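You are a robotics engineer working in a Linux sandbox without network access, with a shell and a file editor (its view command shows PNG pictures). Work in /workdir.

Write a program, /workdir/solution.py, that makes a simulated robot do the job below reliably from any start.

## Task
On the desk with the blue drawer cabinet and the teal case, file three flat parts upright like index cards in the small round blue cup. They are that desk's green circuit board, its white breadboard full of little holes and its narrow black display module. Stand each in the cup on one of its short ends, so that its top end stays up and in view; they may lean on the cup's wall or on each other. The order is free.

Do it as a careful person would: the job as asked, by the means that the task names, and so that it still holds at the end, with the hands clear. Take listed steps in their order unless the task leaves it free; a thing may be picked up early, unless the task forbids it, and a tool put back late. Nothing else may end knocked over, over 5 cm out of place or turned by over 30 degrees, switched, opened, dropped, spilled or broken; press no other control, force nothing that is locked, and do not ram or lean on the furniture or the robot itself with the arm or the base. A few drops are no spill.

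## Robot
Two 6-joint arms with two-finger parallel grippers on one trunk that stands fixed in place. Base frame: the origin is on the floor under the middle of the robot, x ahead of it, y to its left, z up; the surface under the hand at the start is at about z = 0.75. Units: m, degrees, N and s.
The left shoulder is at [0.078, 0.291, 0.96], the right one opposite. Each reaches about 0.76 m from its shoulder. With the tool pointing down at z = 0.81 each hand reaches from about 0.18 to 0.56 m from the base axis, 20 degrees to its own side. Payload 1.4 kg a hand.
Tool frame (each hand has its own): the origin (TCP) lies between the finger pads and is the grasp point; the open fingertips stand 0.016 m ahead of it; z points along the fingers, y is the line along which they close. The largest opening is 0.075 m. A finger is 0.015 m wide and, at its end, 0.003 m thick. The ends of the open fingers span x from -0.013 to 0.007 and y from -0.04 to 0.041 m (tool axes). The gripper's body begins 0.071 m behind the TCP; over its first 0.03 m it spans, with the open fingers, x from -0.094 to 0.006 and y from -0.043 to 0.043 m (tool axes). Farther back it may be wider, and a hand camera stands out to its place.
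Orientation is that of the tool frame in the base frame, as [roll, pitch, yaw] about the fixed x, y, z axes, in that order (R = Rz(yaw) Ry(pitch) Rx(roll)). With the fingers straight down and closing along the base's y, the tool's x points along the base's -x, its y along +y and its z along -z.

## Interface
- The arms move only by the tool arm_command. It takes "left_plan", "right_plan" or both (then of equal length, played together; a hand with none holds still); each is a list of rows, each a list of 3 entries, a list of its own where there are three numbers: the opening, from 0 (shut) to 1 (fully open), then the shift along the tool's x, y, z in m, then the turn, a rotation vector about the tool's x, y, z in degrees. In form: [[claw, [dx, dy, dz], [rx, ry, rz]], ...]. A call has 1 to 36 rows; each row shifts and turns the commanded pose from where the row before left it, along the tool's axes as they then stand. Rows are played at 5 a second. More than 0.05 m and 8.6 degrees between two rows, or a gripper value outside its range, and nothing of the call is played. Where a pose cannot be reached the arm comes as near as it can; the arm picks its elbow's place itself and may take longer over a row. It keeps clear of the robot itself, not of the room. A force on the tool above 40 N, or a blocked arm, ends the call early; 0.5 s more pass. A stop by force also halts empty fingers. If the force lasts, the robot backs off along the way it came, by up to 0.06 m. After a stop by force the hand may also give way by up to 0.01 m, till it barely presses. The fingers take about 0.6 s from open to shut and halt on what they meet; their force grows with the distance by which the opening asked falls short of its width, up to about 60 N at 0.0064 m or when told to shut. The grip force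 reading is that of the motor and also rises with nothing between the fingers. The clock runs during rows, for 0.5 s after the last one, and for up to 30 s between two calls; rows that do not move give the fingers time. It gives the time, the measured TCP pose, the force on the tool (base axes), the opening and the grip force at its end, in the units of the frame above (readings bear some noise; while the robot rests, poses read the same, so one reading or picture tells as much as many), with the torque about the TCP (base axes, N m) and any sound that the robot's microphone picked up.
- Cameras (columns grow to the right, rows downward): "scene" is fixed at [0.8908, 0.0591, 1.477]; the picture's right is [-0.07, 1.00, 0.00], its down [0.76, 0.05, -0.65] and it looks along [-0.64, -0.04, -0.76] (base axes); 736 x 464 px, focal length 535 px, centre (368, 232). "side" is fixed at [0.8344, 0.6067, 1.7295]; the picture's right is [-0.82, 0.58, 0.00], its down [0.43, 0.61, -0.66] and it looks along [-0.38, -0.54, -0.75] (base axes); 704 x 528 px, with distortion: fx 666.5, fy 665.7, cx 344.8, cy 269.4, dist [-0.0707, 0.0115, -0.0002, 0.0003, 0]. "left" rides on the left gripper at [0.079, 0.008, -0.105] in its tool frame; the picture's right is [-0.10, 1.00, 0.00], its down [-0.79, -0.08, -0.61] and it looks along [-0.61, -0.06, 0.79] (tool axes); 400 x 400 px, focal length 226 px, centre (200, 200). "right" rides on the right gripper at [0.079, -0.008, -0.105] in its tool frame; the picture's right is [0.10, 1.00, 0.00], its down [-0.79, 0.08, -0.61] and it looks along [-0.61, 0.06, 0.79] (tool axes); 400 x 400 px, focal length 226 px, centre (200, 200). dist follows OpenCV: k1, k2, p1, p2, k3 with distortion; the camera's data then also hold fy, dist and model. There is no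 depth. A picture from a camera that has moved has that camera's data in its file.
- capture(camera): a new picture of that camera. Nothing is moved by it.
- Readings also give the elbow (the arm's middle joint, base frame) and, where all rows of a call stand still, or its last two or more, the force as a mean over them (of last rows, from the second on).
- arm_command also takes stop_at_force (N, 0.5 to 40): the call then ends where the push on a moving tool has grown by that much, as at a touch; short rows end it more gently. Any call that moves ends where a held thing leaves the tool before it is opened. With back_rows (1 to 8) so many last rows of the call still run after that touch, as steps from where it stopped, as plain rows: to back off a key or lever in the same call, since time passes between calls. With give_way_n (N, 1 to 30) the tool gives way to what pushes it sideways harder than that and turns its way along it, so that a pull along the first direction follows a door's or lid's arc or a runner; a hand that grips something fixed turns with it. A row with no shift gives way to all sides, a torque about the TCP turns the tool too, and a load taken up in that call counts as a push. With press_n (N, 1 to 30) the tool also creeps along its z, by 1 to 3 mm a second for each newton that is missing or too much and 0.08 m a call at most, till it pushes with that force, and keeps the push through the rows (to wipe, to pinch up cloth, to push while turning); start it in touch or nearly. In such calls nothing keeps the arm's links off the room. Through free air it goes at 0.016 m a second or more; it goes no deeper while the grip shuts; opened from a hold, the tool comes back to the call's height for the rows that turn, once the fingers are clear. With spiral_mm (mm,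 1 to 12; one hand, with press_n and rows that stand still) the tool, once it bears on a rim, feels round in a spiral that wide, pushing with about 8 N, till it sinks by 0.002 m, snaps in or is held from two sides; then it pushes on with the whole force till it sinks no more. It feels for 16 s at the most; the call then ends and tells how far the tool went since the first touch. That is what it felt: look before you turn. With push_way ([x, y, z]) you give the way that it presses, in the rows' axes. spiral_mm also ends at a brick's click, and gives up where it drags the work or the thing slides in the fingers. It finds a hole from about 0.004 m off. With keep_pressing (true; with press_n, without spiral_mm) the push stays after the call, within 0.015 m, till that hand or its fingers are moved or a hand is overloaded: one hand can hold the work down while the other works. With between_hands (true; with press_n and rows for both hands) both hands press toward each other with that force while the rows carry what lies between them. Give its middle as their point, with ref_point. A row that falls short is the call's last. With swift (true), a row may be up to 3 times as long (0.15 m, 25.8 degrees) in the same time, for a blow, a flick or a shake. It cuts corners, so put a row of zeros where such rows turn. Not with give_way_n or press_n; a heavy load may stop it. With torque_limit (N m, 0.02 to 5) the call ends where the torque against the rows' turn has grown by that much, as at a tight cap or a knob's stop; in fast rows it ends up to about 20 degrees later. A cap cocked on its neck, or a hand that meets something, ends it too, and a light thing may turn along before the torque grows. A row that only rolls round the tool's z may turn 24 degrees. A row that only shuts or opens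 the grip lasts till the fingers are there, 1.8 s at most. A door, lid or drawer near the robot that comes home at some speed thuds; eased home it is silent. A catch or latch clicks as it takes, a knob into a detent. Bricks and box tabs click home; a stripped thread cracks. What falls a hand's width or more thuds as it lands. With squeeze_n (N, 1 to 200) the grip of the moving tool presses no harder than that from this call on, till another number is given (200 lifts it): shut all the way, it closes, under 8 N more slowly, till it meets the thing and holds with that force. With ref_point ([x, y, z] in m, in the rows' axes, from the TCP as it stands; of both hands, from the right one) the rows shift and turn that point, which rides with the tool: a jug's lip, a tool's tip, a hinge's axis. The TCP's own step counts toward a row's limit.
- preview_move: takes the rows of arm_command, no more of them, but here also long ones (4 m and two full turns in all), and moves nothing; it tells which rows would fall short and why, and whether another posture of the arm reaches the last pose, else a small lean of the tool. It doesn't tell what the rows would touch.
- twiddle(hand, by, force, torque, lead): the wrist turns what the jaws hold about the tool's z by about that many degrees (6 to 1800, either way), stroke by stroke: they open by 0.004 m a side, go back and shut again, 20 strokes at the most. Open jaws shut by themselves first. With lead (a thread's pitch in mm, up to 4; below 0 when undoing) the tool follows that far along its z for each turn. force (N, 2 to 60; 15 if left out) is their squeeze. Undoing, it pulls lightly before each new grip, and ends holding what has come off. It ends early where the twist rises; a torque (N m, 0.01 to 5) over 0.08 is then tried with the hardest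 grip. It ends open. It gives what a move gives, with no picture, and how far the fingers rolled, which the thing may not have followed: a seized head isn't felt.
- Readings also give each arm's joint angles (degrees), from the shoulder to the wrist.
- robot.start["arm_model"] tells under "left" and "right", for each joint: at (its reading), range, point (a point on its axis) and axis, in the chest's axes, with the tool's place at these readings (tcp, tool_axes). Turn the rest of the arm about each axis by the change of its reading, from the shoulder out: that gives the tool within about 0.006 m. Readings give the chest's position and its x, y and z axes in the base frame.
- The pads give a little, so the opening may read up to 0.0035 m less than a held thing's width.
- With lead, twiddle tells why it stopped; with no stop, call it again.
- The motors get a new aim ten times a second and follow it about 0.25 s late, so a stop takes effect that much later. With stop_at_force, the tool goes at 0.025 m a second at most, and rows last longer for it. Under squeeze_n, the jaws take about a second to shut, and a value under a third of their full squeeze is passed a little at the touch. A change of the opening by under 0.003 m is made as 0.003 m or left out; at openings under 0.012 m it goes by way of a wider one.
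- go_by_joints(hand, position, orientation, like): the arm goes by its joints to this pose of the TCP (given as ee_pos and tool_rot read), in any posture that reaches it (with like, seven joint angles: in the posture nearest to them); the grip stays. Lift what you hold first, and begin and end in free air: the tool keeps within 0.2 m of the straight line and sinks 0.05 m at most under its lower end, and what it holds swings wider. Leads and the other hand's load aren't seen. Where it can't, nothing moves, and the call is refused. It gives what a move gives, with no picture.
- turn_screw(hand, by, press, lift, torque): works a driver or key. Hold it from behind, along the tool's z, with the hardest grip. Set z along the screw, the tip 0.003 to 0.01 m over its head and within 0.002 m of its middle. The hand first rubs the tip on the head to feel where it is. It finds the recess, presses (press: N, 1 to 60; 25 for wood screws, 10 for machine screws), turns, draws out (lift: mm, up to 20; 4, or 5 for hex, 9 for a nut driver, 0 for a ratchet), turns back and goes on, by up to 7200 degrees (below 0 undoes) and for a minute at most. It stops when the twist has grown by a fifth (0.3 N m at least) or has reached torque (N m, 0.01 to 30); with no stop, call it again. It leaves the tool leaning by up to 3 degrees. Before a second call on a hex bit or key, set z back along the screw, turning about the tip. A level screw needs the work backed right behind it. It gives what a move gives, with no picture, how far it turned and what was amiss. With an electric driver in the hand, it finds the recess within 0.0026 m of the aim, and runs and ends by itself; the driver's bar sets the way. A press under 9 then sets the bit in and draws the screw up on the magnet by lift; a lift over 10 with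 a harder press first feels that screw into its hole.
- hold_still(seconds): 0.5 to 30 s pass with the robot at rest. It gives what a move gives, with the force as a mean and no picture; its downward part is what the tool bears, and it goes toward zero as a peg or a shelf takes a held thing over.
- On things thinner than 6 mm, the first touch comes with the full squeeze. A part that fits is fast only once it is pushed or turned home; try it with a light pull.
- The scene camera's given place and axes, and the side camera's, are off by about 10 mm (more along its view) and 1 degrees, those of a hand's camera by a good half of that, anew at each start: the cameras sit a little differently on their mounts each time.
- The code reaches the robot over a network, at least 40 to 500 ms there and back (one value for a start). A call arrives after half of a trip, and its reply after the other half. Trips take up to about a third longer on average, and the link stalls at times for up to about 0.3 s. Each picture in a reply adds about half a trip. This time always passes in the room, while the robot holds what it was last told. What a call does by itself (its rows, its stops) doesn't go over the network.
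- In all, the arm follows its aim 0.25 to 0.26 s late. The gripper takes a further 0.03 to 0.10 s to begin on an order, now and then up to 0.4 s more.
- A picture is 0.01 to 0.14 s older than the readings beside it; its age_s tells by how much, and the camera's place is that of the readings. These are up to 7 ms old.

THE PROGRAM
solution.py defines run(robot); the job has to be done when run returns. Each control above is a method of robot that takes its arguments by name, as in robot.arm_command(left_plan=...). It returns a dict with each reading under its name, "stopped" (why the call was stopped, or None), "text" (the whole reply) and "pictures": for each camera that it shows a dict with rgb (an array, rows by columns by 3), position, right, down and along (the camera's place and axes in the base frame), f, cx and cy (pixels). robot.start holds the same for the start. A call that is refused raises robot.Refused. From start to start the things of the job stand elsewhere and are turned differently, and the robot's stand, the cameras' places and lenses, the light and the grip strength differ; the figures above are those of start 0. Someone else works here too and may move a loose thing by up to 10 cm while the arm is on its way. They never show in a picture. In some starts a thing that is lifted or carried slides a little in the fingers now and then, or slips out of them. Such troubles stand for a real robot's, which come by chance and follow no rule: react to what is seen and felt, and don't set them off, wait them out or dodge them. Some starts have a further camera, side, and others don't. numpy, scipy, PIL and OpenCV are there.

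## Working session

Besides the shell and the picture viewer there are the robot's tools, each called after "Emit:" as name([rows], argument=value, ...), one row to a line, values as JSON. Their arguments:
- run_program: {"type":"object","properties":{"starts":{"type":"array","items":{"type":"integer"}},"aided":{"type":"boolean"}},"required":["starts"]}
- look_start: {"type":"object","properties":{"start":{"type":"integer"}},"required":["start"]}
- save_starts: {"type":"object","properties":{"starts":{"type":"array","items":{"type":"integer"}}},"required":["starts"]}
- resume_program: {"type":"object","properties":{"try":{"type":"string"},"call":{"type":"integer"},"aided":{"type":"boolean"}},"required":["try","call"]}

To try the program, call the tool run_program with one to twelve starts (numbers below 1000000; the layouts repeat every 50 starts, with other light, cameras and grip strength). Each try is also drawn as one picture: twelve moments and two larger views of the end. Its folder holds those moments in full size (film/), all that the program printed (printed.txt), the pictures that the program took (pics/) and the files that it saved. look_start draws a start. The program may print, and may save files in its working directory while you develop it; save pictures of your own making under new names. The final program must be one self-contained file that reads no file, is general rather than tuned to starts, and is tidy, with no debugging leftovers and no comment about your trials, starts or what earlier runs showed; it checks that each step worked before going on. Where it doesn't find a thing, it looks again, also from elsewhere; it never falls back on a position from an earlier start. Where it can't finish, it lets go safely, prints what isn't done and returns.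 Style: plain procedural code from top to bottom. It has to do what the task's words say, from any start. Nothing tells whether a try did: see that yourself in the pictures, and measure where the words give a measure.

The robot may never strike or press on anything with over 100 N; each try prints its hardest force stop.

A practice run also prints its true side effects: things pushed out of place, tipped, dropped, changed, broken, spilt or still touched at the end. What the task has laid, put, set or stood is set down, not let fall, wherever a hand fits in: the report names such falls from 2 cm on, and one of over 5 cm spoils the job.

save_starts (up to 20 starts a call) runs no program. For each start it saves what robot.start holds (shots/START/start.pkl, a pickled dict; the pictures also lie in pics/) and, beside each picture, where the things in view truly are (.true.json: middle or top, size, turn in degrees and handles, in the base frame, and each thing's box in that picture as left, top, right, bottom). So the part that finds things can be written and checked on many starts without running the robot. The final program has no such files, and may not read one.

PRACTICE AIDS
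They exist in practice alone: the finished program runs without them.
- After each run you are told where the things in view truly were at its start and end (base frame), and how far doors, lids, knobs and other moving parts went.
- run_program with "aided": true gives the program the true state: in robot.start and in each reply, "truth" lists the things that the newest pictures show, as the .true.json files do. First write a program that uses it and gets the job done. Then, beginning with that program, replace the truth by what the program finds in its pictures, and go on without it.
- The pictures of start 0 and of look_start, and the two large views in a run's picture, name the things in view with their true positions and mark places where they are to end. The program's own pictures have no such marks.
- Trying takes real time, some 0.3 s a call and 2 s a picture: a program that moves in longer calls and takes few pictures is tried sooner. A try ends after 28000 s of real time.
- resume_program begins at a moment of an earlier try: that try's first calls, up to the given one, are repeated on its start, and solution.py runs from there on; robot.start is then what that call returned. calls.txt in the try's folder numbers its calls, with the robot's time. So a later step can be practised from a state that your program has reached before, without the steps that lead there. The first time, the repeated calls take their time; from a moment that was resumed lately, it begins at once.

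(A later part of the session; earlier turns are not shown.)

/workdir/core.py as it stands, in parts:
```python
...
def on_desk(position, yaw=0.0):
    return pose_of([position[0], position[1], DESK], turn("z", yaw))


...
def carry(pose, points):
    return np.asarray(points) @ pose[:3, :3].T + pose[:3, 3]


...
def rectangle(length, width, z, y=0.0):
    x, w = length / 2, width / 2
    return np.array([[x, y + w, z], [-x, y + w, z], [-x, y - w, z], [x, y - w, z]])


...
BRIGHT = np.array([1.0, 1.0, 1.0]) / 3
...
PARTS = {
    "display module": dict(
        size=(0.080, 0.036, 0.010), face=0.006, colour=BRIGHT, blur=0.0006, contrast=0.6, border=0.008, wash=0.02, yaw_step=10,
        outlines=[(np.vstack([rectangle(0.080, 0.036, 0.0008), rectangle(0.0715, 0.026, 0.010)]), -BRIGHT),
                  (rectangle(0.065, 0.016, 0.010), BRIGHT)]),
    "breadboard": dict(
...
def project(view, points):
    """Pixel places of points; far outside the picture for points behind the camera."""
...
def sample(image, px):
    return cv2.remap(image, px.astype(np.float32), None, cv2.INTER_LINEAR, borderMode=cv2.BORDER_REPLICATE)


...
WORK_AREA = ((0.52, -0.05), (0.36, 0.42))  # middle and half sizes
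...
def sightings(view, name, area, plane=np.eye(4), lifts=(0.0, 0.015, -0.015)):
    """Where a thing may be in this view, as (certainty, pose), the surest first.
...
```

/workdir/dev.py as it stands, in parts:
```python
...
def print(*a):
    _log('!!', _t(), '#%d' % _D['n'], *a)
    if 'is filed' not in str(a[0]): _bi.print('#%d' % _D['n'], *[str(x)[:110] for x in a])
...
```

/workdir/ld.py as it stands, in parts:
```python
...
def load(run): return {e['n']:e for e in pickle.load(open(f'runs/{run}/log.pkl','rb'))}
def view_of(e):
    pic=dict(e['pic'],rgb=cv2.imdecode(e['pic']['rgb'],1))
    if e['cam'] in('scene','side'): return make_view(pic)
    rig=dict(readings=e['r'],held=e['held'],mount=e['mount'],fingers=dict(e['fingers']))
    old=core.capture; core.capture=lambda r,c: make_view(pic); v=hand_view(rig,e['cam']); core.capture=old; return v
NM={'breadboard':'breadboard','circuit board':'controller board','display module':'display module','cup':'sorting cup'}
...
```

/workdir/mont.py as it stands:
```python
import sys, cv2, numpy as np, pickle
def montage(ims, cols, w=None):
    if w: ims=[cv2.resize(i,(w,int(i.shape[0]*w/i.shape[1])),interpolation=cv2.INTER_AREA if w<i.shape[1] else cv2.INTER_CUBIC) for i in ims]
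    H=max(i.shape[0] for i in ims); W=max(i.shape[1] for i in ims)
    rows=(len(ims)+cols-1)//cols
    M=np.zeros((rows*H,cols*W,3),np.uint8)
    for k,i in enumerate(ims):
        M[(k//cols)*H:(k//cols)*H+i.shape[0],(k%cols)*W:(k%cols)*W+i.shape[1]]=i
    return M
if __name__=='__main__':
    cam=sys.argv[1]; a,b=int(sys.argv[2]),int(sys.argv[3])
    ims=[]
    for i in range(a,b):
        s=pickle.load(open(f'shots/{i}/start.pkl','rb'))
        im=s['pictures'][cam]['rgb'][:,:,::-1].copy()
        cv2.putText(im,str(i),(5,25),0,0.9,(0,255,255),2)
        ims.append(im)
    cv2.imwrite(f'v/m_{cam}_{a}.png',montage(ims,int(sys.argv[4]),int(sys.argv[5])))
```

View /workdir/v/a.png

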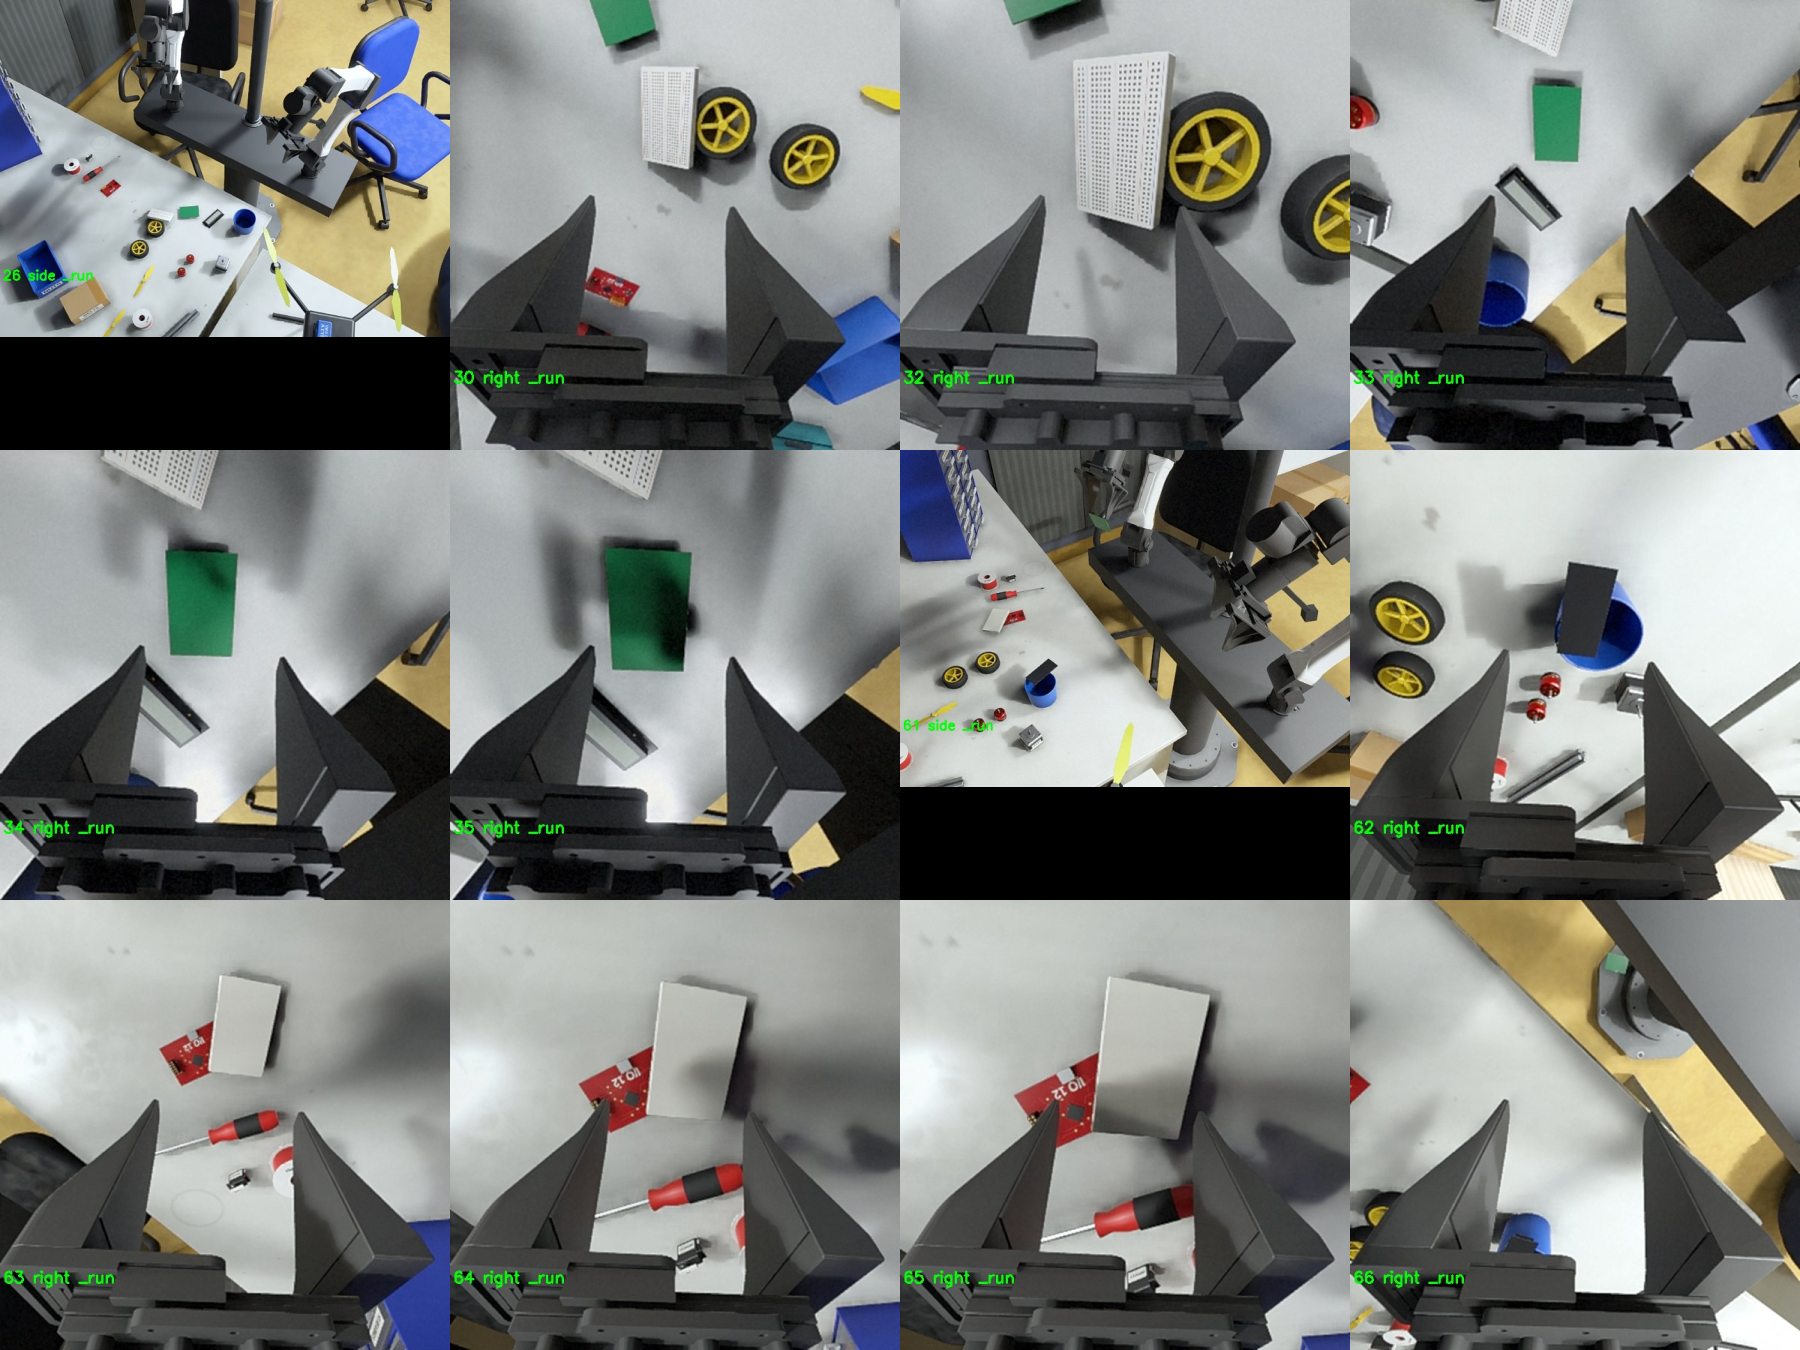

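```bash
cd /workdir; cat > t8.py <<'E'
from ld import *
from mont import montage
import core
def mirror(c,t): return c*[1,1,-1]+[0,0,t]
WARM=np.array([1.5,0.33,-0.85])
core.PARTS['db']=dict(PARTS['display module'],face=0.009,outlines=[(mirror(PARTS['display module']['outlines'][0][0],0.01),-BRIGHT)])
def bb(col,wash,contrast,border,blur=0.0008): return dict(PARTS['breadboard'],colour=col,wash=wash,contrast=contrast,border=border,blur=blur,yaw_step=6,outlines=[(rectangle(0.083,0.0545,0.009),col)])
L0=load('011_start0'); L3=load('012_start3')
def ev(L,ns,look,name):
    o=[]
    for n in ns:
        e=L[n]; v=view_of(e); t=[t for t in (e['truth'] or []) if t['name']==NM[name]]
        if not t: continue
        c=np.array(t[0]['centre']); area=WORK_AREA if e['cam'] in('scene','side') else (c[:2],(0.12,0.12))
        f=sightings(v,look,area); good=[s for s,p in f if np.linalg.norm(p[:2,3]-c[:2])<0.035]; bad=[s for s,p in f if np.linalg.norm(p[:2,3]-c[:2])>=0.035]
        o.append('%d%s %.2f/%.2f'%(n,e['cam'][:2],max(good or [0]),max(bad or [0])))
    print(look,*o)
if __name__=='__main__':
    ev(L0,[42,43,44,45,51,52,53,54,56],'db','display module'); ev(L0,[5,8,14,20,21,22],'db','display module'); ev(L0,[5,8,14,20,21,22],'display module','display module')
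    for k,a in dict(a=(BRIGHT,0.006,0.1,0.006),b=(BRIGHT,0.003,0.05,0.004),c=(WARM,0.01,0.05,0.006)).items():
        core.PARTS[k]=bb(*a); ev(L3,[60,61,63,64,65],k,'breadboard')
    for n in (60,63,65):
        v=view_of(L3[n]); t=[t for t in L3[n]['truth'] if t['name']=='breadboard'][0]; f=sightings(v,'b',(np.array(t['centre'][:2]),(0.04,0.04)))
        P=f[0][1] if f else on_desk(t['centre'],t['yaw'])
        print(n,[sample(cv2.GaussianBlur(v['rgb'],(0,0),2),project(v,carry(P,[q]))[None])[0,0] for q in ([0,0,.009],[.03,0,.009],[.06,0,0],[0,.045,0],[0,-.045,0],[-.06,0,0])])
E
OMP_NUM_THREADS=1 python3 t8.py
```

```text
db 42sc 0.50/0.31 43si 0.79/0.53 44ri 0.88/0.22 45ri 0.83/0.28 51ri 0.69/0.28 52ri 0.71/0.50 53ri 0.66/0.29 54ri 0.47/0.26 56sc 0.50/0.38
db 5sc 0.00/0.37 8sc 0.00/0.32 14sc 0.00/0.42 20sc 0.00/0.39 21ri 0.58/0.12 22ri 0.78/0.21
display module 5sc 0.81/0.19 8sc 0.85/0.27 14sc 0.80/0.22 20sc 0.73/0.21 21ri 0.86/0.07 22ri 0.58/0.28
a 60sc 0.00/0.29 61si 0.43/0.22 63ri 0.40/0.17 64ri 0.58/0.11 65ri 0.36/0.20
b 60sc 0.00/0.23 61si 0.35/0.40 63ri 0.58/0.14 64ri 0.54/0.10 65ri 0.22/0.15
c 60sc 0.00/0.32 61si 0.52/0.25 63ri 0.62/0.18 64ri 0.45/0.13 65ri 0.43/0.23
60 [array([20.2,  4.7,  4.6], dtype=float32), array([187.8, 185.7, 180. ], dtype=float32), array([196.4, 198. , 192.2], dtype=float32), array([151.4,  45. ,  45.1], dtype=float32), array([141.9,  58.3,  57.3], dtype=float32), array([165.9, 166.8, 161. ], dtype=float32)]
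63 [array([171.1, 173. , 164.7], dtype=float32), array([175.6, 177.9, 169.9], dtype=float32), array([162.7, 167.6, 162. ], dtype=float32), array([154.4, 157.8, 150.6], dtype=float32), array([131.1, 133.8, 127. ], dtype=float32), array([144. , 146.5, 140.7], dtype=float32)]
65 [array([161.6, 163.5, 153.8], dtype=float32), array([173.9, 176.6, 168.1], dtype=float32), array([161. , 165.8, 160.8], dtype=float32), array([156.3, 160.6, 153.2], dtype=float32), array([57.9, 57. , 55.4], dtype=float32), array([141.9, 144.9, 139.1], dtype=float32)]
```

```bash
cd /workdir; ls; cat build.sh; wc -l src/*.py; cat src/a_head.py src/b_vision.py
```

```text
build.sh
core.py
crops.py
dev.py
e1.py
e2.py
e3.py
e4.py
e5.py
e6.py
e7.py
ed.py
ev1.py
ev2.py
ev3.py
incup.pkl
kin0.py
ld.py
lib0.py
mont.py
o1.txt
o2.txt
obs.pkl
pics
ref_left.npy
ref_right.npy
runs
sh.py
shots
solution.py
src
start0
summ.py
t1.py
t2.py
t3.py
t4.py
t5.py
t6.py
t7.py
t8.py
v
vis.py
x1.py
x2.py
#!/bin/bash
# build.sh [dev]
cd /workdir; cat src/[a-f]_*.py > core.py; cp core.py solution_build.py
if [ "$1" = dev ]; then cat core.py dev.py > solution.py; elif [ "$1" = final ]; then cp core.py solution.py; fi; rm solution_build.py
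   82 src/a_head.py
  315 src/b_vision.py
  211 src/c_arm.py
  208 src/d_plan.py
  381 src/e_job.py
 1197 total
"""File the display module, the breadboard and the green circuit board upright in the blue cup.

A part is pinched across its width near one end, turned upright and lowered into the cup, the
first one at the far wall and each further one in front of the last. A part that lies where that
grip is out of reach is first moved to a better spot. The fixed cameras give rough places; the
hand camera guides every grip and every insertion.

Poses are 4 x 4 matrices. A part's frame lies in the middle of its back, x along its length and z
out of its face. The cup's frame lies in the middle of its base.
"""
import cv2
import numpy as np
from scipy.ndimage import gaussian_filter1d
from scipy.spatial.transform import Rotation

DESK = 0.75
UP = np.array([0.0, 0.0, 1.0])


# ---------------------------------------------------------------- geometry

def turn(axis, degrees):
    c, s = np.cos(np.radians(degrees)), np.sin(np.radians(degrees))
    return np.array({"x": [[1, 0, 0], [0, c, -s], [0, s, c]],
                     "y": [[c, 0, s], [0, 1, 0], [-s, 0, c]],
                     "z": [[c, -s, 0], [s, c, 0], [0, 0, 1]]}[axis])


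def pose_of(position=(0, 0, 0), rotation=np.eye(3)):
    pose = np.eye(4)
    pose[:3, :3], pose[:3, 3] = rotation, position
    return pose


def on_desk(position, yaw=0.0):
    return pose_of([position[0], position[1], DESK], turn("z", yaw))


def raised(pose, height):
    return pose_of(height * UP) @ pose


def inverse(pose):
    return np.linalg.inv(pose)


def carry(pose, points):
    return np.asarray(points) @ pose[:3, :3].T + pose[:3, 3]


def turn_between(a, b):
    """The rotation vector (degrees, in a's axes) that turns pose a into pose b."""
    return Rotation.from_matrix(a[:3, :3].T @ b[:3, :3]).as_rotvec(degrees=True)


def distance(a, b):
    return float(np.linalg.norm(a[:3, 3] - b[:3, 3]))


def angle(a, b):
    return float(np.linalg.norm(turn_between(a, b)))


def heading_of(vector):
    return float(np.degrees(np.arctan2(vector[1], vector[0])))


def pointing(heading, tilt):
    """Tool rotation with the camera's side toward heading; tilt > 0 points the fingers that way."""
    return turn("z", heading) @ turn("y", -tilt) @ turn("x", 180)


def rectangle(length, width, z, y=0.0):
    x, w = length / 2, width / 2
    return np.array([[x, y + w, z], [-x, y + w, z], [-x, y - w, z], [x, y - w, z]])


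def circle(radius, z, n=48):
    a = np.linspace(0, 2 * np.pi, n, endpoint=False)
    return np.column_stack([radius * np.cos(a), radius * np.sin(a), np.full(n, z)])


# ---------------------------------------------------------------- what the things look like

BRIGHT = np.array([1.0, 1.0, 1.0]) / 3
GREEN = np.array([-0.9, 0.6, -0.2])
BLUE = np.array([-0.5, -0.5, 1.0])

# "outlines" are convex point sets, each with the colour that is stronger inside than outside.
HOLE_FIELDS = [rectangle(0.0768, width, 0.009, y) for width, y in
               [(0.005, -0.0219), (0.013, -0.0086), (0.013, 0.0086), (0.005, 0.0219)]]
PARTS = {
    "display module": dict(
        size=(0.080, 0.036, 0.010), face=0.006, colour=BRIGHT, blur=0.0006, contrast=0.6, border=0.008, wash=0.02, yaw_step=10,
        outlines=[(np.vstack([rectangle(0.080, 0.036, 0.0008), rectangle(0.0715, 0.026, 0.010)]), -BRIGHT),
                  (rectangle(0.065, 0.016, 0.010), BRIGHT)]),
    "breadboard": dict(
        size=(0.083, 0.0545, 0.009), face=0.009, colour=BRIGHT, blur=0.0012, contrast=0.1, border=0.0, wash=0.006, yaw_step=4,
        outlines=[(rectangle(0.083, 0.0545, 0.009), BRIGHT)] + [(field, -BRIGHT) for field in HOLE_FIELDS]),
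    "circuit board": dict(
        size=(0.070, 0.045, 0.010), face=0.002, colour=GREEN, blur=0.0006, contrast=0.12, border=0.010, yaw_step=10,
        outlines=[(rectangle(0.0686, 0.045, 0.0012), GREEN)]),
}
BREADBOARD_HOLES = dict(PARTS["breadboard"], border=0.006, wash=0.03, spacing=0.0027,
                        outlines=[(field, -BRIGHT) for field in HOLE_FIELDS])
CUP_RADIUS, CUP_BORE, CUP_HEIGHT, CUP_FLOOR = 0.040, 0.0357, 0.060, 0.004
CUP = dict(blur=0.0006, faintest=0.08, least_seen=0.18,
           outlines=[(np.vstack([circle(CUP_RADIUS, CUP_HEIGHT), circle(0.036, 0.0)]), BLUE)])

# A finger's outline as its hand camera sees it (tool frame, y counted outward from the pad).
FINGER = np.array([[-37.7, 0, -25.7], [-16.4, 0, -0.9], [-4.0, 0, 13.1], [6.8, 0, 13.6],
                   [6.1, 2.8, 11.5], [6.7, 6.8, -13.8], [7.9, 27.5, -66.3]]) / 1000
FULL_OPENING = 0.075


def finger_lines(opening):
    finger = FINGER + [0, opening / 2, 0]
    return finger, finger[::-1] * [1, -1, 1]


def box_corners(name):
    length, width, thickness = PARTS[name]["size"]
    return np.vstack([rectangle(length, width, 0.0), rectangle(length, width, thickness)])


# ---------------------------------------------------------------- pictures

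def make_view(picture):
    axes = np.column_stack([picture["right"], picture["down"], picture["along"]])
    return dict(rgb=picture["rgb"].astype(np.float32), hidden=np.zeros(picture["rgb"].shape[:2], np.uint8),
                camera=pose_of(picture["position"], Rotation.from_matrix(axes).as_matrix()),
                focal=np.array([picture["f"], picture.get("fy", picture["f"])]),
                centre=np.array([picture["cx"], picture["cy"]]) - 0.5, dist=picture.get("dist"))


def seen_from(view, frame):
    """The same view for points that are given in this frame."""
    return dict(view, camera=inverse(frame) @ view["camera"])


def project(view, points):
    """Pixel places of points; far outside the picture for points behind the camera."""
    local = carry(inverse(view["camera"]), points)
    xy = np.where(local[..., 2:] > 0.01, local[..., :2] / np.maximum(local[..., 2:], 0.01), 9.0)
    if view["dist"] is not None:
        r2 = np.minimum((xy ** 2).sum(-1, keepdims=True), 1.0)
        xy = xy * (1 + view["dist"][0] * r2 + view["dist"][1] * r2 ** 2)
    return xy * view["focal"] + view["centre"]


def sample(image, px):
    return cv2.remap(image, px.astype(np.float32), None, cv2.INTER_LINEAR, borderMode=cv2.BORDER_REPLICATE)


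def visible(view, px):
    height, width = view["hidden"].shape
    columns, rows = np.clip(px[..., 0], 0, width - 1).astype(int), np.clip(px[..., 1], 0, height - 1).astype(int)
    return (px > 1).all(-1) & (px < [width - 2, height - 2]).all(-1) & (view["hidden"][rows, columns] == 0)


def hiding(view, polygon):
    """The same view with the inside of this pixel polygon left out of account."""
    hidden = view["hidden"].copy()
    corners = [np.clip(polygon, -2000, 2000).round().astype(np.int32)]
    cv2.fillPoly(hidden, corners, 1)
    cv2.polylines(hidden, corners, True, 1, 5)
    return dict(view, hidden=hidden)


def hiding_solid(view, points):
    return hiding(view, cv2.convexHull(project(view, points).astype(np.float32))[:, 0])


def purity(rgb, channel):
    """By what share this colour channel outdoes the other two."""
    return (rgb[..., channel] - np.delete(rgb, channel, -1).max(-1)) / (rgb[..., channel] + 10)


def appearance(view, name, pose):
    """The view and the shape by which to know a thing at about this pose.

    Close up, the breadboard is known by its holes alone, which neither shadows nor a white ground can hide."""
    scale = view["focal"][0] / distance(view["camera"], pose)
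    if name != "breadboard" or scale < 1150:
        return view, CUP if name == "cup" else PARTS[name]
    grey = cv2.GaussianBlur(view["rgb"].mean(2), (0, 0), 0.6) + 8
    filled = cv2.morphologyEx(grey, cv2.MORPH_CLOSE, np.ones((1 + 2 * int(0.0011 * scale + 0.5),) * 2))
    return dict(view, rgb=np.dstack([400 * np.maximum(grey / filled, 0.7) - 200] * 3)), BREADBOARD_HOLES


def outline_points(view, shape, pose):
    """Points along the shape's outlines as this view sees them: place, direction and inner colour."""
    lines = list(shape.get("lines", []))
    for corners, colour in shape.get("outlines", []):
        ring = cv2.convexHull(project(view, carry(pose, corners)).astype(np.float32), returnPoints=False)[:, 0]
        lines.append((corners[np.append(ring, ring[0])], colour))
    points, directions, colours = [], [], []
    for corners, colour in lines:
        for a, b in zip(corners, corners[1:]):
            length = np.linalg.norm(b - a)
            count = int(round(length / shape.get("spacing", 0.004)))
            for i in range(count):
                points.append(a + (b - a) * (i + 0.5) / count)
                directions.append((b - a) / length)
                colours.append(colour)
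    return np.reshape(points, (-1, 3)), np.reshape(directions, (-1, 3)), np.reshape(colours, (-1, 3))


def outward_normals(along):
    normal = np.column_stack([-along[:, 1], along[:, 0]])
    return normal / (np.linalg.norm(normal, axis=1, keepdims=True) + 1e-9)


def find_edges(view, points, directions, colours, blur, reach):
    """Look across each outline point for its colour step. Gives pixel, normal, contrast and visibility."""
    px = project(view, points)
    along = project(view, points + 0.001 * directions) - px
    normal = outward_normals(along)
    scale = view["focal"][0] / np.linalg.norm(points.mean(0) - view["camera"][:3, 3])
    sigma, reach = max(0.8, blur * scale), max(1.5, reach * scale)
    steps = np.arange(-np.ceil(2 * reach + 6 * sigma), np.ceil(2 * reach + 6 * sigma) + 1) / 2
    strip = np.mean([sample(view["rgb"], (px + k * along)[:, None] + steps[None, :, None] * normal[:, None])
                     for k in (-1.7, -0.85, 0, 0.85, 1.7)], axis=0)
    rise = gaussian_filter1d((strip * colours[:, None]).sum(-1), 2 * sigma, axis=1, order=1) * 5 * sigma
    rise /= gaussian_filter1d(strip.mean(-1), 8 * sigma, axis=1) + 15
    peak = (rise >= np.roll(rise, 1, 1)) & (rise > np.roll(rise, -1, 1)) & (np.abs(steps) <= reach)
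    best = np.clip(np.argmax(np.where(peak, rise * (1 - 0.5 * (steps / reach) ** 2), -9), 1), 1, len(steps) - 2)
    i = np.arange(len(px))
    before, top, after = rise[i, best - 1], rise[i, best], rise[i, best + 1]
    shift = steps[best] + np.clip(0.25 * (after - before) / np.maximum(2 * top - before - after, 1e-6), -0.25, 0.25)
    seen = visible(view, px + 2 * sigma * normal) & visible(view, px - 2 * sigma * normal)
    return px + shift[:, None] * normal, normal, np.where(peak[i, best] & seen, np.maximum(top, 0), 0), seen


def fit_pose(view, shape, guess, spread, start=None, reaches=(0.006, 0.004, 0.002, 0.001, 0.001)):
    """Fit a shape's pose to the picture's edges.

    spread tells how far the guess may be off along (m) and about (degrees) its own axes.
    Gives the pose and the share of the outline that the picture bears out."""
    view = seen_from(view, guess)
    weight = 1 / (np.array(spread, float) * [1, 1, 1, *[np.pi / 180] * 3]) ** 2
    pose = np.eye(4) if start is None else inverse(guess) @ start
    for reach in reaches:
        points, directions, colours = outline_points(view, shape, pose)
        if len(points) < 8 or distance(pose, view["camera"]) < 0.03:
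            return guess, 0.0
        edge, normal, contrast, seen = find_edges(view, carry(pose, points), directions @ pose[:3, :3].T, colours,
                                                  shape["blur"], reach)
        if (contrast > 0).sum() < 8:
            return guess, 0.0
        trust = np.minimum(contrast / np.median(contrast[contrast > 0]), 1) ** 2
        reach_px = reach * view["focal"][0] / distance(pose, view["camera"])
        for slack in np.linspace(max(0.5, 0.7 * reach_px), max(0.5, 0.15 * reach_px), 4):
            placed = carry(pose, points)
            px = project(view, placed)
            miss = ((edge - px) * normal).sum(1)
            motions = list(np.eye(3)) + [np.cross(axis, placed - pose[:3, 3]) for axis in np.eye(3)]
            slopes = np.array([((project(view, placed + 1e-4 * m) - px) * normal).sum(1) for m in motions]) / 1e-4
            weighted = slopes * trust / (1 + (miss / slack) ** 2) ** 2 / slack ** 2
            off = np.concatenate([pose[:3, 3], Rotation.from_matrix(pose[:3, :3]).as_rotvec()])
            step = np.linalg.solve(weighted @ slopes.T + np.diag(weight), weighted @ miss - weight * off)
            pose = pose_of(pose[:3, 3] + step[:3], Rotation.from_rotvec(step[3:]).as_matrix() @ pose[:3, :3])
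    borne_out = (np.abs(miss) < 1.0) & (contrast > shape.get("faintest", 0.02)) & (trust > 0.1)
    return guess @ pose, float(borne_out.sum() / max(seen.sum(), shape.get("least_seen", 0.4) * len(seen)))


def fit_fingers(view, opening):
    """Where the fingers are, in a view given in the tool frame, and how clearly they show."""
    shape = dict(blur=0.0005, spacing=0.0035, lines=[(line, -BRIGHT) for line in finger_lines(opening)])
    points, directions, _ = outline_points(view, shape, np.eye(4))
    shade = np.log(cv2.GaussianBlur(view["rgb"].mean(2), (0, 0), 1.5) + 10)
    slope = np.dstack([cv2.Sobel(shade, -1, 1, 0), cv2.Sobel(shade, -1, 0, 1)]) / 8
    normal = outward_normals(project(view, points + 0.001 * directions) - project(view, points))
    across, deep = np.arange(-0.014, 0.015, 0.0015), np.arange(-0.024, 0.025, 0.0025)
    shifts = np.stack(np.meshgrid(across, across, deep), -1).reshape(-1, 3) @ view["camera"][:3, :3].T
    scores = np.tanh(-(sample(slope, project(view, points + shifts[:, None])) * normal).sum(-1) / 0.08).mean(1)
    pose, support = fit_pose(view, shape, np.eye(4), (0.007, 0.007, 0.007, 0.4, 0.4, 0.4),
                             start=pose_of(shifts[np.argmax(scores)]), reaches=(0.002, 0.0015, 0.001))
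    return pose, support * float(scores.max())


# ---------------------------------------------------------------- finding things on the desk

WORK_AREA = ((0.52, -0.05), (0.36, 0.42))  # middle and half sizes
MAP_CELL = 0.002
SURE, LIKELY = 0.38, 0.22  # certainties of a sighting


def desk_grid(area, cell, height=0.0):
    xs, ys = [np.arange(middle - half, middle + half, cell) for middle, half in zip(*area)]
    return np.stack(np.broadcast_arrays(xs[:, None], ys[None, :], DESK + height), -1)


def peaks(score, grid, count):
    """Grid indices of the best scores that lie apart from each other."""
    score, found = score.copy(), []
    for _ in range(count):
        found.append(np.unravel_index(np.argmax(score), score.shape))
        score[np.linalg.norm(grid - grid[found[-1]], axis=-1) < 0.025] = -9
    return found


def cup_candidates(view, area, count=3):
    """Places where a blue patch of the cup's size and shape has something else all around it."""
    blue = np.clip((purity(cv2.GaussianBlur(view["rgb"], (0, 0), 1.0), 2) - 0.2) / 0.2, 0, 1)
    grid = desk_grid(area, 0.004)
    away = (grid - view["camera"][:3, 3]) * [1, 1, 0]
    away /= np.linalg.norm(away, axis=-1, keepdims=True) + 1e-9
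    aside = np.cross(UP, away)
    score = np.zeros(grid.shape[:2])
    for x, y, _ in circle(1.0, 0.0, 12):
        for z in [0.0] * int(x < 0.1) + [CUP_HEIGHT] * int(x > -0.1):
            inner, outer = [project(view, grid + r * (x * away + y * aside) + z * UP) for r in (0.03, 0.048)]
            score += (sample(blue, inner) - sample(blue, outer)) * visible(view, inner) * visible(view, outer) / 14
    return [(float(score[i]), on_desk(grid[i])) for i in peaks(score, grid, count)]


def pattern(shape, yaw, cell):
    """What a part looks like from above at this yaw, and the window in which that holds."""
    half = np.array(shape["size"][:2]) / 2 + shape["border"]
    reach = int(np.hypot(*half) / cell) + 1
    steps = np.arange(-reach, reach + 1) * cell
    xy = np.stack(np.meshgrid(steps, steps, indexing="ij"), -1) @ turn("z", yaw)[:2, :2]
    image = np.zeros(xy.shape[:2], np.float32)
    for corners, colour in shape["outlines"]:
        depth = np.minimum(xy - corners[:, :2].min(0), corners[:, :2].max(0) - xy).min(-1)
        image += np.clip(depth / (1.5 * cell) + 0.5, 0, 1) * np.sign(colour @ shape["colour"])
    window = (np.abs(xy) < half - 0.0005).all(-1).astype(np.float32)
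    image = (image - (image * window).sum() / window.sum()) * window
    return image / np.sqrt((image ** 2).sum() * window.sum()), window / window.sum()


def desk_picture(view, grid, blur):
    """The picture laid out on the grid, as logarithms balanced to a grey desk, and where it shows."""
    px = project(view, grid)
    seen = visible(view, px)
    scale = view["focal"][0] / np.linalg.norm(grid.mean((0, 1)) - view["camera"][:3, 3])
    colours = np.log(sample(cv2.GaussianBlur(view["rgb"], (0, 0), max(0.6, blur * scale)), px) + 15)
    whiteness = colours.min(-1) * seen
    palest = whiteness >= np.percentile(whiteness, 100 - 30 * seen.mean())
    return colours - np.median(colours[palest], axis=0), seen


def part_candidates(view, shape, area, count=6, cell=0.0015):
    """The poses on the desk that look most like this part, each with its likeness."""
    grid = desk_grid(area, cell, shape["face"])
    colours, seen = desk_picture(view, grid, shape["blur"])
    if shape["colour"] is GREEN:
        image = np.maximum(colours[..., 1] - np.maximum(colours[..., 0], colours[..., 2]), 0)
    else:
        shade, wash = colours.mean(-1) * seen, shape["wash"] / cell
        image = shade - cv2.GaussianBlur(shade, (0, 0), wash) / (cv2.GaussianBlur(np.float32(seen), (0, 0), wash) + 1e-6)
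    image = np.tanh(image / shape["contrast"]) * seen
    best, best_yaw = np.zeros_like(image), np.zeros_like(image)
    for yaw in range(0, 180, shape["yaw_step"]):
        kernel, window = pattern(shape, yaw, cell)
        spread = cv2.filter2D(image ** 2, -1, window) - cv2.filter2D(image, -1, window) ** 2
        likeness = cv2.filter2D(image, -1, kernel) / np.sqrt(np.maximum(spread, 0) + 0.04)
        best_yaw[likeness > best] = yaw
        best = np.maximum(best, likeness)
    return [(float(best[i]), on_desk(grid[i], best_yaw[i])) for i in peaks(best * seen, grid, count)]


def sightings(view, name, area, plane=np.eye(4), lifts=(0.0, 0.015, -0.015)):
    """Where a thing may be in this view, as (certainty, pose), the surest first.

    plane moves the desk to where this camera finds it; lifts are further heights to try."""
    view, shape = appearance(view, name, plane @ on_desk(area[0]))
    found = []
    for lift in lifts:
        frame = plane @ pose_of(lift * UP)
        level = seen_from(view, frame)
        for likeness, guess in cup_candidates(level, area) if name == "cup" else part_candidates(level, shape, area):
            if likeness > 0.25:
                pose, support = fit_pose(view, shape, frame @ guess, (0.02, 0.02, 0.015, 4, 4, 10))
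                found.append((likeness * support, pose))
        if any(certainty > SURE for certainty, _ in found):
            break
    return sorted(found, key=lambda sighting: -sighting[0])


def clutter_map(view):
    """Likely height of what lies on each map cell; whatever isn't plain desk counts as clutter."""
    colours, seen = desk_picture(view, desk_grid(WORK_AREA, MAP_CELL), 0.0005)
    slope = np.hypot(cv2.Sobel(colours, -1, 1, 0), cv2.Sobel(colours, -1, 0, 1)).max(-1) / 8
    odd = (slope > 0.07) | (np.ptp(colours, axis=-1) > 0.45) | (colours.mean(-1) < -1.5)
    odd = cv2.morphologyEx(np.uint8(odd & seen), cv2.MORPH_CLOSE, np.ones((5, 5)))
    _, regions = cv2.connectedComponents(np.uint8(seen & (odd == 0)), connectivity=4)
    desk = regions == 1 + np.argmax(np.bincount(regions.ravel(), minlength=2)[1:])
    within = np.zeros_like(odd)
    if desk.any():
        cv2.fillPoly(within, [cv2.convexHull(cv2.findNonZero(np.uint8(desk)))], 1)
    solid = cv2.morphologyEx(np.uint8(seen & ~desk) & within, cv2.MORPH_OPEN, np.ones((6, 6)))
    kinds = [solid > 0, ~seen | (within == 0), ~desk | (slope > 0.04)]
    return np.select(kinds, [0.03, 0.008, 0.0015], 0.0).astype(np.float32)
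```

```bash
cd /workdir; cat src/c_arm.py
```

```text
# ---------------------------------------------------------------- the arms

SIDES = {"right": -1.0, "left": 1.0}
JOINT_MIN = np.array([-148.0, -88.0, 14.0, -88.0, -88.0, -118.0])
JOINT_MAX = np.array([148.0, 118.0, 175.0, 88.0, 88.0, 118.0])
FRICTION = np.array([0.2, 0.7, 0.25, 0.2, 0.25, 0.25])  # degrees by which a joint trails its aim
UPPER_ARM, FOREARM, WRIST_LINK, ELBOW_OFFSET = 0.264, 0.2522, 0.074, 13.76
LONGEST_SPAN = 0.511  # with the elbow straighter than this, friction reads as a large force and stops the arm
WRIST_TO_TOOL = np.array([0.044, 0.0, 0.1663])
TOOL_DOWN = np.diag([-1.0, 1.0, -1.0])
HAND_CAMERA = np.array([0.079, 0.0, -0.105])
CLEAR_HEIGHT = DESK + 0.135  # above everything near the work, the filed parts included


class Setback(Exception):
    """A step didn't work out; the job goes on with a fresh look."""


def arm_base(hand):
    return np.array([0.06, 0.3 * SIDES[hand], 0.96])


def bearing(hand, pose):
    return heading_of(pose[:3, 3] - arm_base(hand))


def solve_arm(hand, tool):
    """Joint angles for a tool pose, and the room left to the arm's limits (degrees; below 0 if beyond)."""
    wrist = carry(tool, -WRIST_TO_TOOL) - arm_base(hand)
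    swing = heading_of(wrist)
    m = turn("z", -swing) @ tool[:3, :3] @ TOOL_DOWN
    pitch, sway, roll = np.arctan2([m[0, 2], -m[1, 2], m[1, 0]], [m[2, 2], np.hypot(m[1, 0], m[1, 1]), m[1, 1]])
    out = np.hypot(wrist[0], wrist[1]) - 0.02 + WRIST_LINK * np.sin(pitch)
    up = wrist[2] + WRIST_LINK * np.cos(pitch)
    span = np.hypot(out, up)
    bend = np.arccos(np.clip((min(span, LONGEST_SPAN) ** 2 - UPPER_ARM ** 2 - FOREARM ** 2) / (2 * UPPER_ARM * FOREARM), -1, 1))
    shoulder = np.arctan2(out, up) - np.arctan2(FOREARM * np.sin(bend), UPPER_ARM + FOREARM * np.cos(bend))
    joints = np.degrees([0, shoulder, bend, np.pi + pitch - shoulder - bend, sway, roll])
    joints += [swing, 0, ELBOW_OFFSET, -ELBOW_OFFSET, 0, 0]
    stretch_left = (LONGEST_SPAN - span) / 0.003 - 1
    return joints, min((joints - JOINT_MIN).min(), (JOINT_MAX - joints).min(), stretch_left)


def spare(hand, tool):
    return solve_arm(hand, tool)[1]


def tool_at(hand, joints):
    swing, shoulder, elbow, wrist_pitch, sway, roll = joints
    pitch = shoulder + elbow + wrist_pitch - 180
    slopes = np.radians([shoulder, shoulder + elbow - ELBOW_OFFSET, pitch])
    links = np.array([UPPER_ARM, FOREARM, -WRIST_LINK])
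    wrist = turn("z", swing) @ [0.02 + links @ np.sin(slopes), 0, links @ np.cos(slopes)] + arm_base(hand)
    rotation = turn("z", swing) @ turn("y", pitch) @ turn("x", sway) @ turn("z", roll) @ TOOL_DOWN
    return pose_of(wrist + rotation @ WRIST_TO_TOOL, rotation)


def hand_points(opening):
    """Points on the fingers, the gripper's body and its camera, in the tool frame."""
    points = []
    for z in (0.016, 0.005, -0.005, -0.02, -0.035, -0.05, -0.066):
        thickness = np.interp(-z, [-0.013, 0.014, 0.066], [0.003, 0.007, 0.027])
        for x in np.linspace(-0.004 - 0.85 * (0.016 - z), 0.007, 2 + int((0.016 - z) / 0.018)):
            points += [[x, side * (opening / 2 + y), z] for side in (-1, 1) for y in (0, thickness)]
    points += [[x, y, z] for x in np.linspace(-0.094, 0.006, 6) for y in np.linspace(-0.043, 0.043, 5)
               for z in (-0.071, -0.1)]
    points += [HAND_CAMERA + [x, y, z] for x in (-0.012, 0.012) for y in (-0.02, 0.02) for z in (-0.02, 0.008)]
    return np.array(points)


def tool_pose(readings, hand):
    rotation = Rotation.from_euler("xyz", readings[hand + "_tool_rot"], degrees=True).as_matrix()
    return pose_of(readings[hand + "_ee_pos"], rotation)


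def tool_now(rig, hand):
    return tool_pose(rig["readings"], hand)


def joints_now(rig, hand):
    return solve_arm(hand, tool_now(rig, hand))[0]


def opening_now(rig, hand):
    return rig["readings"][hand + "_grip_width"]


def line(start, goal, step=0.02, degrees=5):
    count = int(np.ceil(max(distance(start, goal) / step, angle(start, goal) / degrees, 1)))
    twist = turn_between(start, goal)
    return [pose_of(start[:3, 3] + (goal[:3, 3] - start[:3, 3]) * share,
                    start[:3, :3] @ Rotation.from_rotvec(twist * share, degrees=True).as_matrix())
            for share in np.arange(1, count + 1) / count]


def play(rig, hand, path, rest=1, **options):
    """Play the path as steps from where the tool is, then stand for some rows."""
    last, rows = tool_now(rig, hand), []
    for waypoint in path:
        for pose in line(last, waypoint, 0.045, 8.4):
            rows.append([rig["claw"][hand], (inverse(last) @ pose)[:3, 3].tolist(), turn_between(last, pose).tolist()])
            last = pose
    rows += [[rig["claw"][hand], [0, 0, 0], [0, 0, 0]]] * rest
    for first in range(0, len(rows), 36):
        try:
            reply = rig["robot"].arm_command(**{hand + "_plan": rows[first:first + 36]}, **options)
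        except rig["robot"].Refused as refusal:
            raise Setback(f"the {hand} arm refused a move: {refusal}") from refusal
        rig["readings"].update(reply)
        if reply["stopped"]:
            rig["lead"][hand] = np.zeros(6)
            raise Setback(f"the {hand} arm was stopped: {reply['stopped']}")


def follow(rig, hand, path):
    """Go along the path. Where a joint turns back, its aim is first led across the joint's friction."""
    start = joints = joints_now(rig, hand)
    lead, aims = rig["lead"][hand], []
    for pose in path:
        change = np.clip(solve_arm(hand, pose)[0], JOINT_MIN, JOINT_MAX) - joints
        way = np.sign(change) * (np.abs(change) > 0.08)
        joints, lead = joints + change, lead + way * np.maximum(FRICTION - way * lead, 0)
        aims.append(tool_at(hand, joints + lead - rig["lead"][hand]))
    play(rig, hand, aims)
    reached = joints_now(rig, hand)
    rig["lead"][hand] = np.where(np.abs(reached - start) > 0.2, np.clip(lead, -FRICTION, FRICTION), lead + joints - reached)


def glide(rig, hand, goal, step=0.02):
    follow(rig, hand, line(tool_now(rig, hand), goal, step))


def settle(rig, hand, goal, tries=4):
    """Go to a nearby pose, making up for the soft joints until the readings agree with it. A little too low will do."""
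    if spare(hand, goal) < -1:
        raise Setback("it is out of reach")
    heights = []
    for _ in range(tries):
        tool = tool_now(rig, hand)
        heights.append(tool[2, 3] - goal[2, 3])
        aim = raised(goal, heights[-1]) if -0.005 < heights[-1] < 0.002 else goal
        if distance(tool, aim) < 0.001 and angle(tool, aim) < 0.6:
            break
        if len(heights) > 2 and min(heights[-3:]) > 0.009:
            raise Setback("something is in the hand's way")
        glide(rig, hand, aim, 0.012)


def touch_down(rig, hand, goal, beyond):
    """Lower the tool to the goal and on, in small steps, until something bears it. Gives its height over the goal."""
    height, stalls = min(tool_now(rig, hand)[2, 3] - goal[2, 3], 0.009), 0
    for _ in range(20):
        before = tool_now(rig, hand)[2, 3] - goal[2, 3]
        glide(rig, hand, raised(goal, height - 0.004), 0.005)
        height = tool_now(rig, hand)[2, 3] - goal[2, 3]
        stalls = stalls + 1 if before - height < 0.001 else 0
        if stalls > (height > 0.002) + (height > 0.005):
            return height
        if height < -beyond:
            break
    raise Setback("nothing bears the hand where something should")


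def set_fingers(rig, hand, opening, **options):
    rig["claw"][hand] = min(opening / FULL_OPENING, 1.0)
    play(rig, hand, [], rest=7 if options else 4, **options)


def joint_path(hand, postures):
    """Tool poses through these postures, close enough together to be rows."""
    spans = [max(np.abs(b - a).sum() / 7.5, np.abs(b - a)[:3].sum() / 3.3) for a, b in zip(postures, postures[1:])]
    marks = np.concatenate([[0], np.cumsum(spans) + 1e-6 * np.arange(1, len(postures))])
    return [tool_at(hand, [np.interp(mark, marks, joint) for joint in np.transpose(postures)])
            for mark in np.linspace(0, marks[-1], 2 + int(marks[-1]))[1:]]


def travel(rig, hand, goal, load=None, heights=None):
    """Go to a far pose by the joints, with the hand and its load kept above what lies on the way."""
    points = hand_points(FULL_OPENING) if load is None else np.vstack([hand_points(FULL_OPENING), load])
    if heights is not None:
        heights = cv2.dilate(heights, np.ones((31, 31)))

    def too_low(joints):
        placed = carry(tool_at(hand, joints), points)
        return (placed[:, 2] < (CLEAR_HEIGHT if heights is None else DESK + 0.045 + heights_under(heights, placed))).any()

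    start, (end, room) = joints_now(rig, hand), solve_arm(hand, goal)
    if room < -1:
        raise Setback("it is out of reach")
    postures = [start]
    for share in np.linspace(0, 1, 2 + int(np.abs(end - start).max() / 8)):
        joints = start + (end - start) * share
        while too_low(joints):
            joints[1] -= 0.5
        postures.append(joints)
    follow(rig, hand, joint_path(hand, postures + [end]))


def rise(rig, hand, height):
    glide(rig, hand, raised(tool_now(rig, hand), height), 0.012)


def park(rig, hand):
    """Draw the arm up and back, out of the cameras' and the other arm's way."""
    parked = np.array([-25 * SIDES[hand], -35, 95, 75, 0, 0])
    if distance(tool_now(rig, hand), tool_at(hand, parked)) > 0.05:
        drawn_in = np.array([joints_now(rig, hand)[0], *parked[1:]])
        travel(rig, hand, tool_at(hand, drawn_in))
        travel(rig, hand, tool_at(hand, parked))
```

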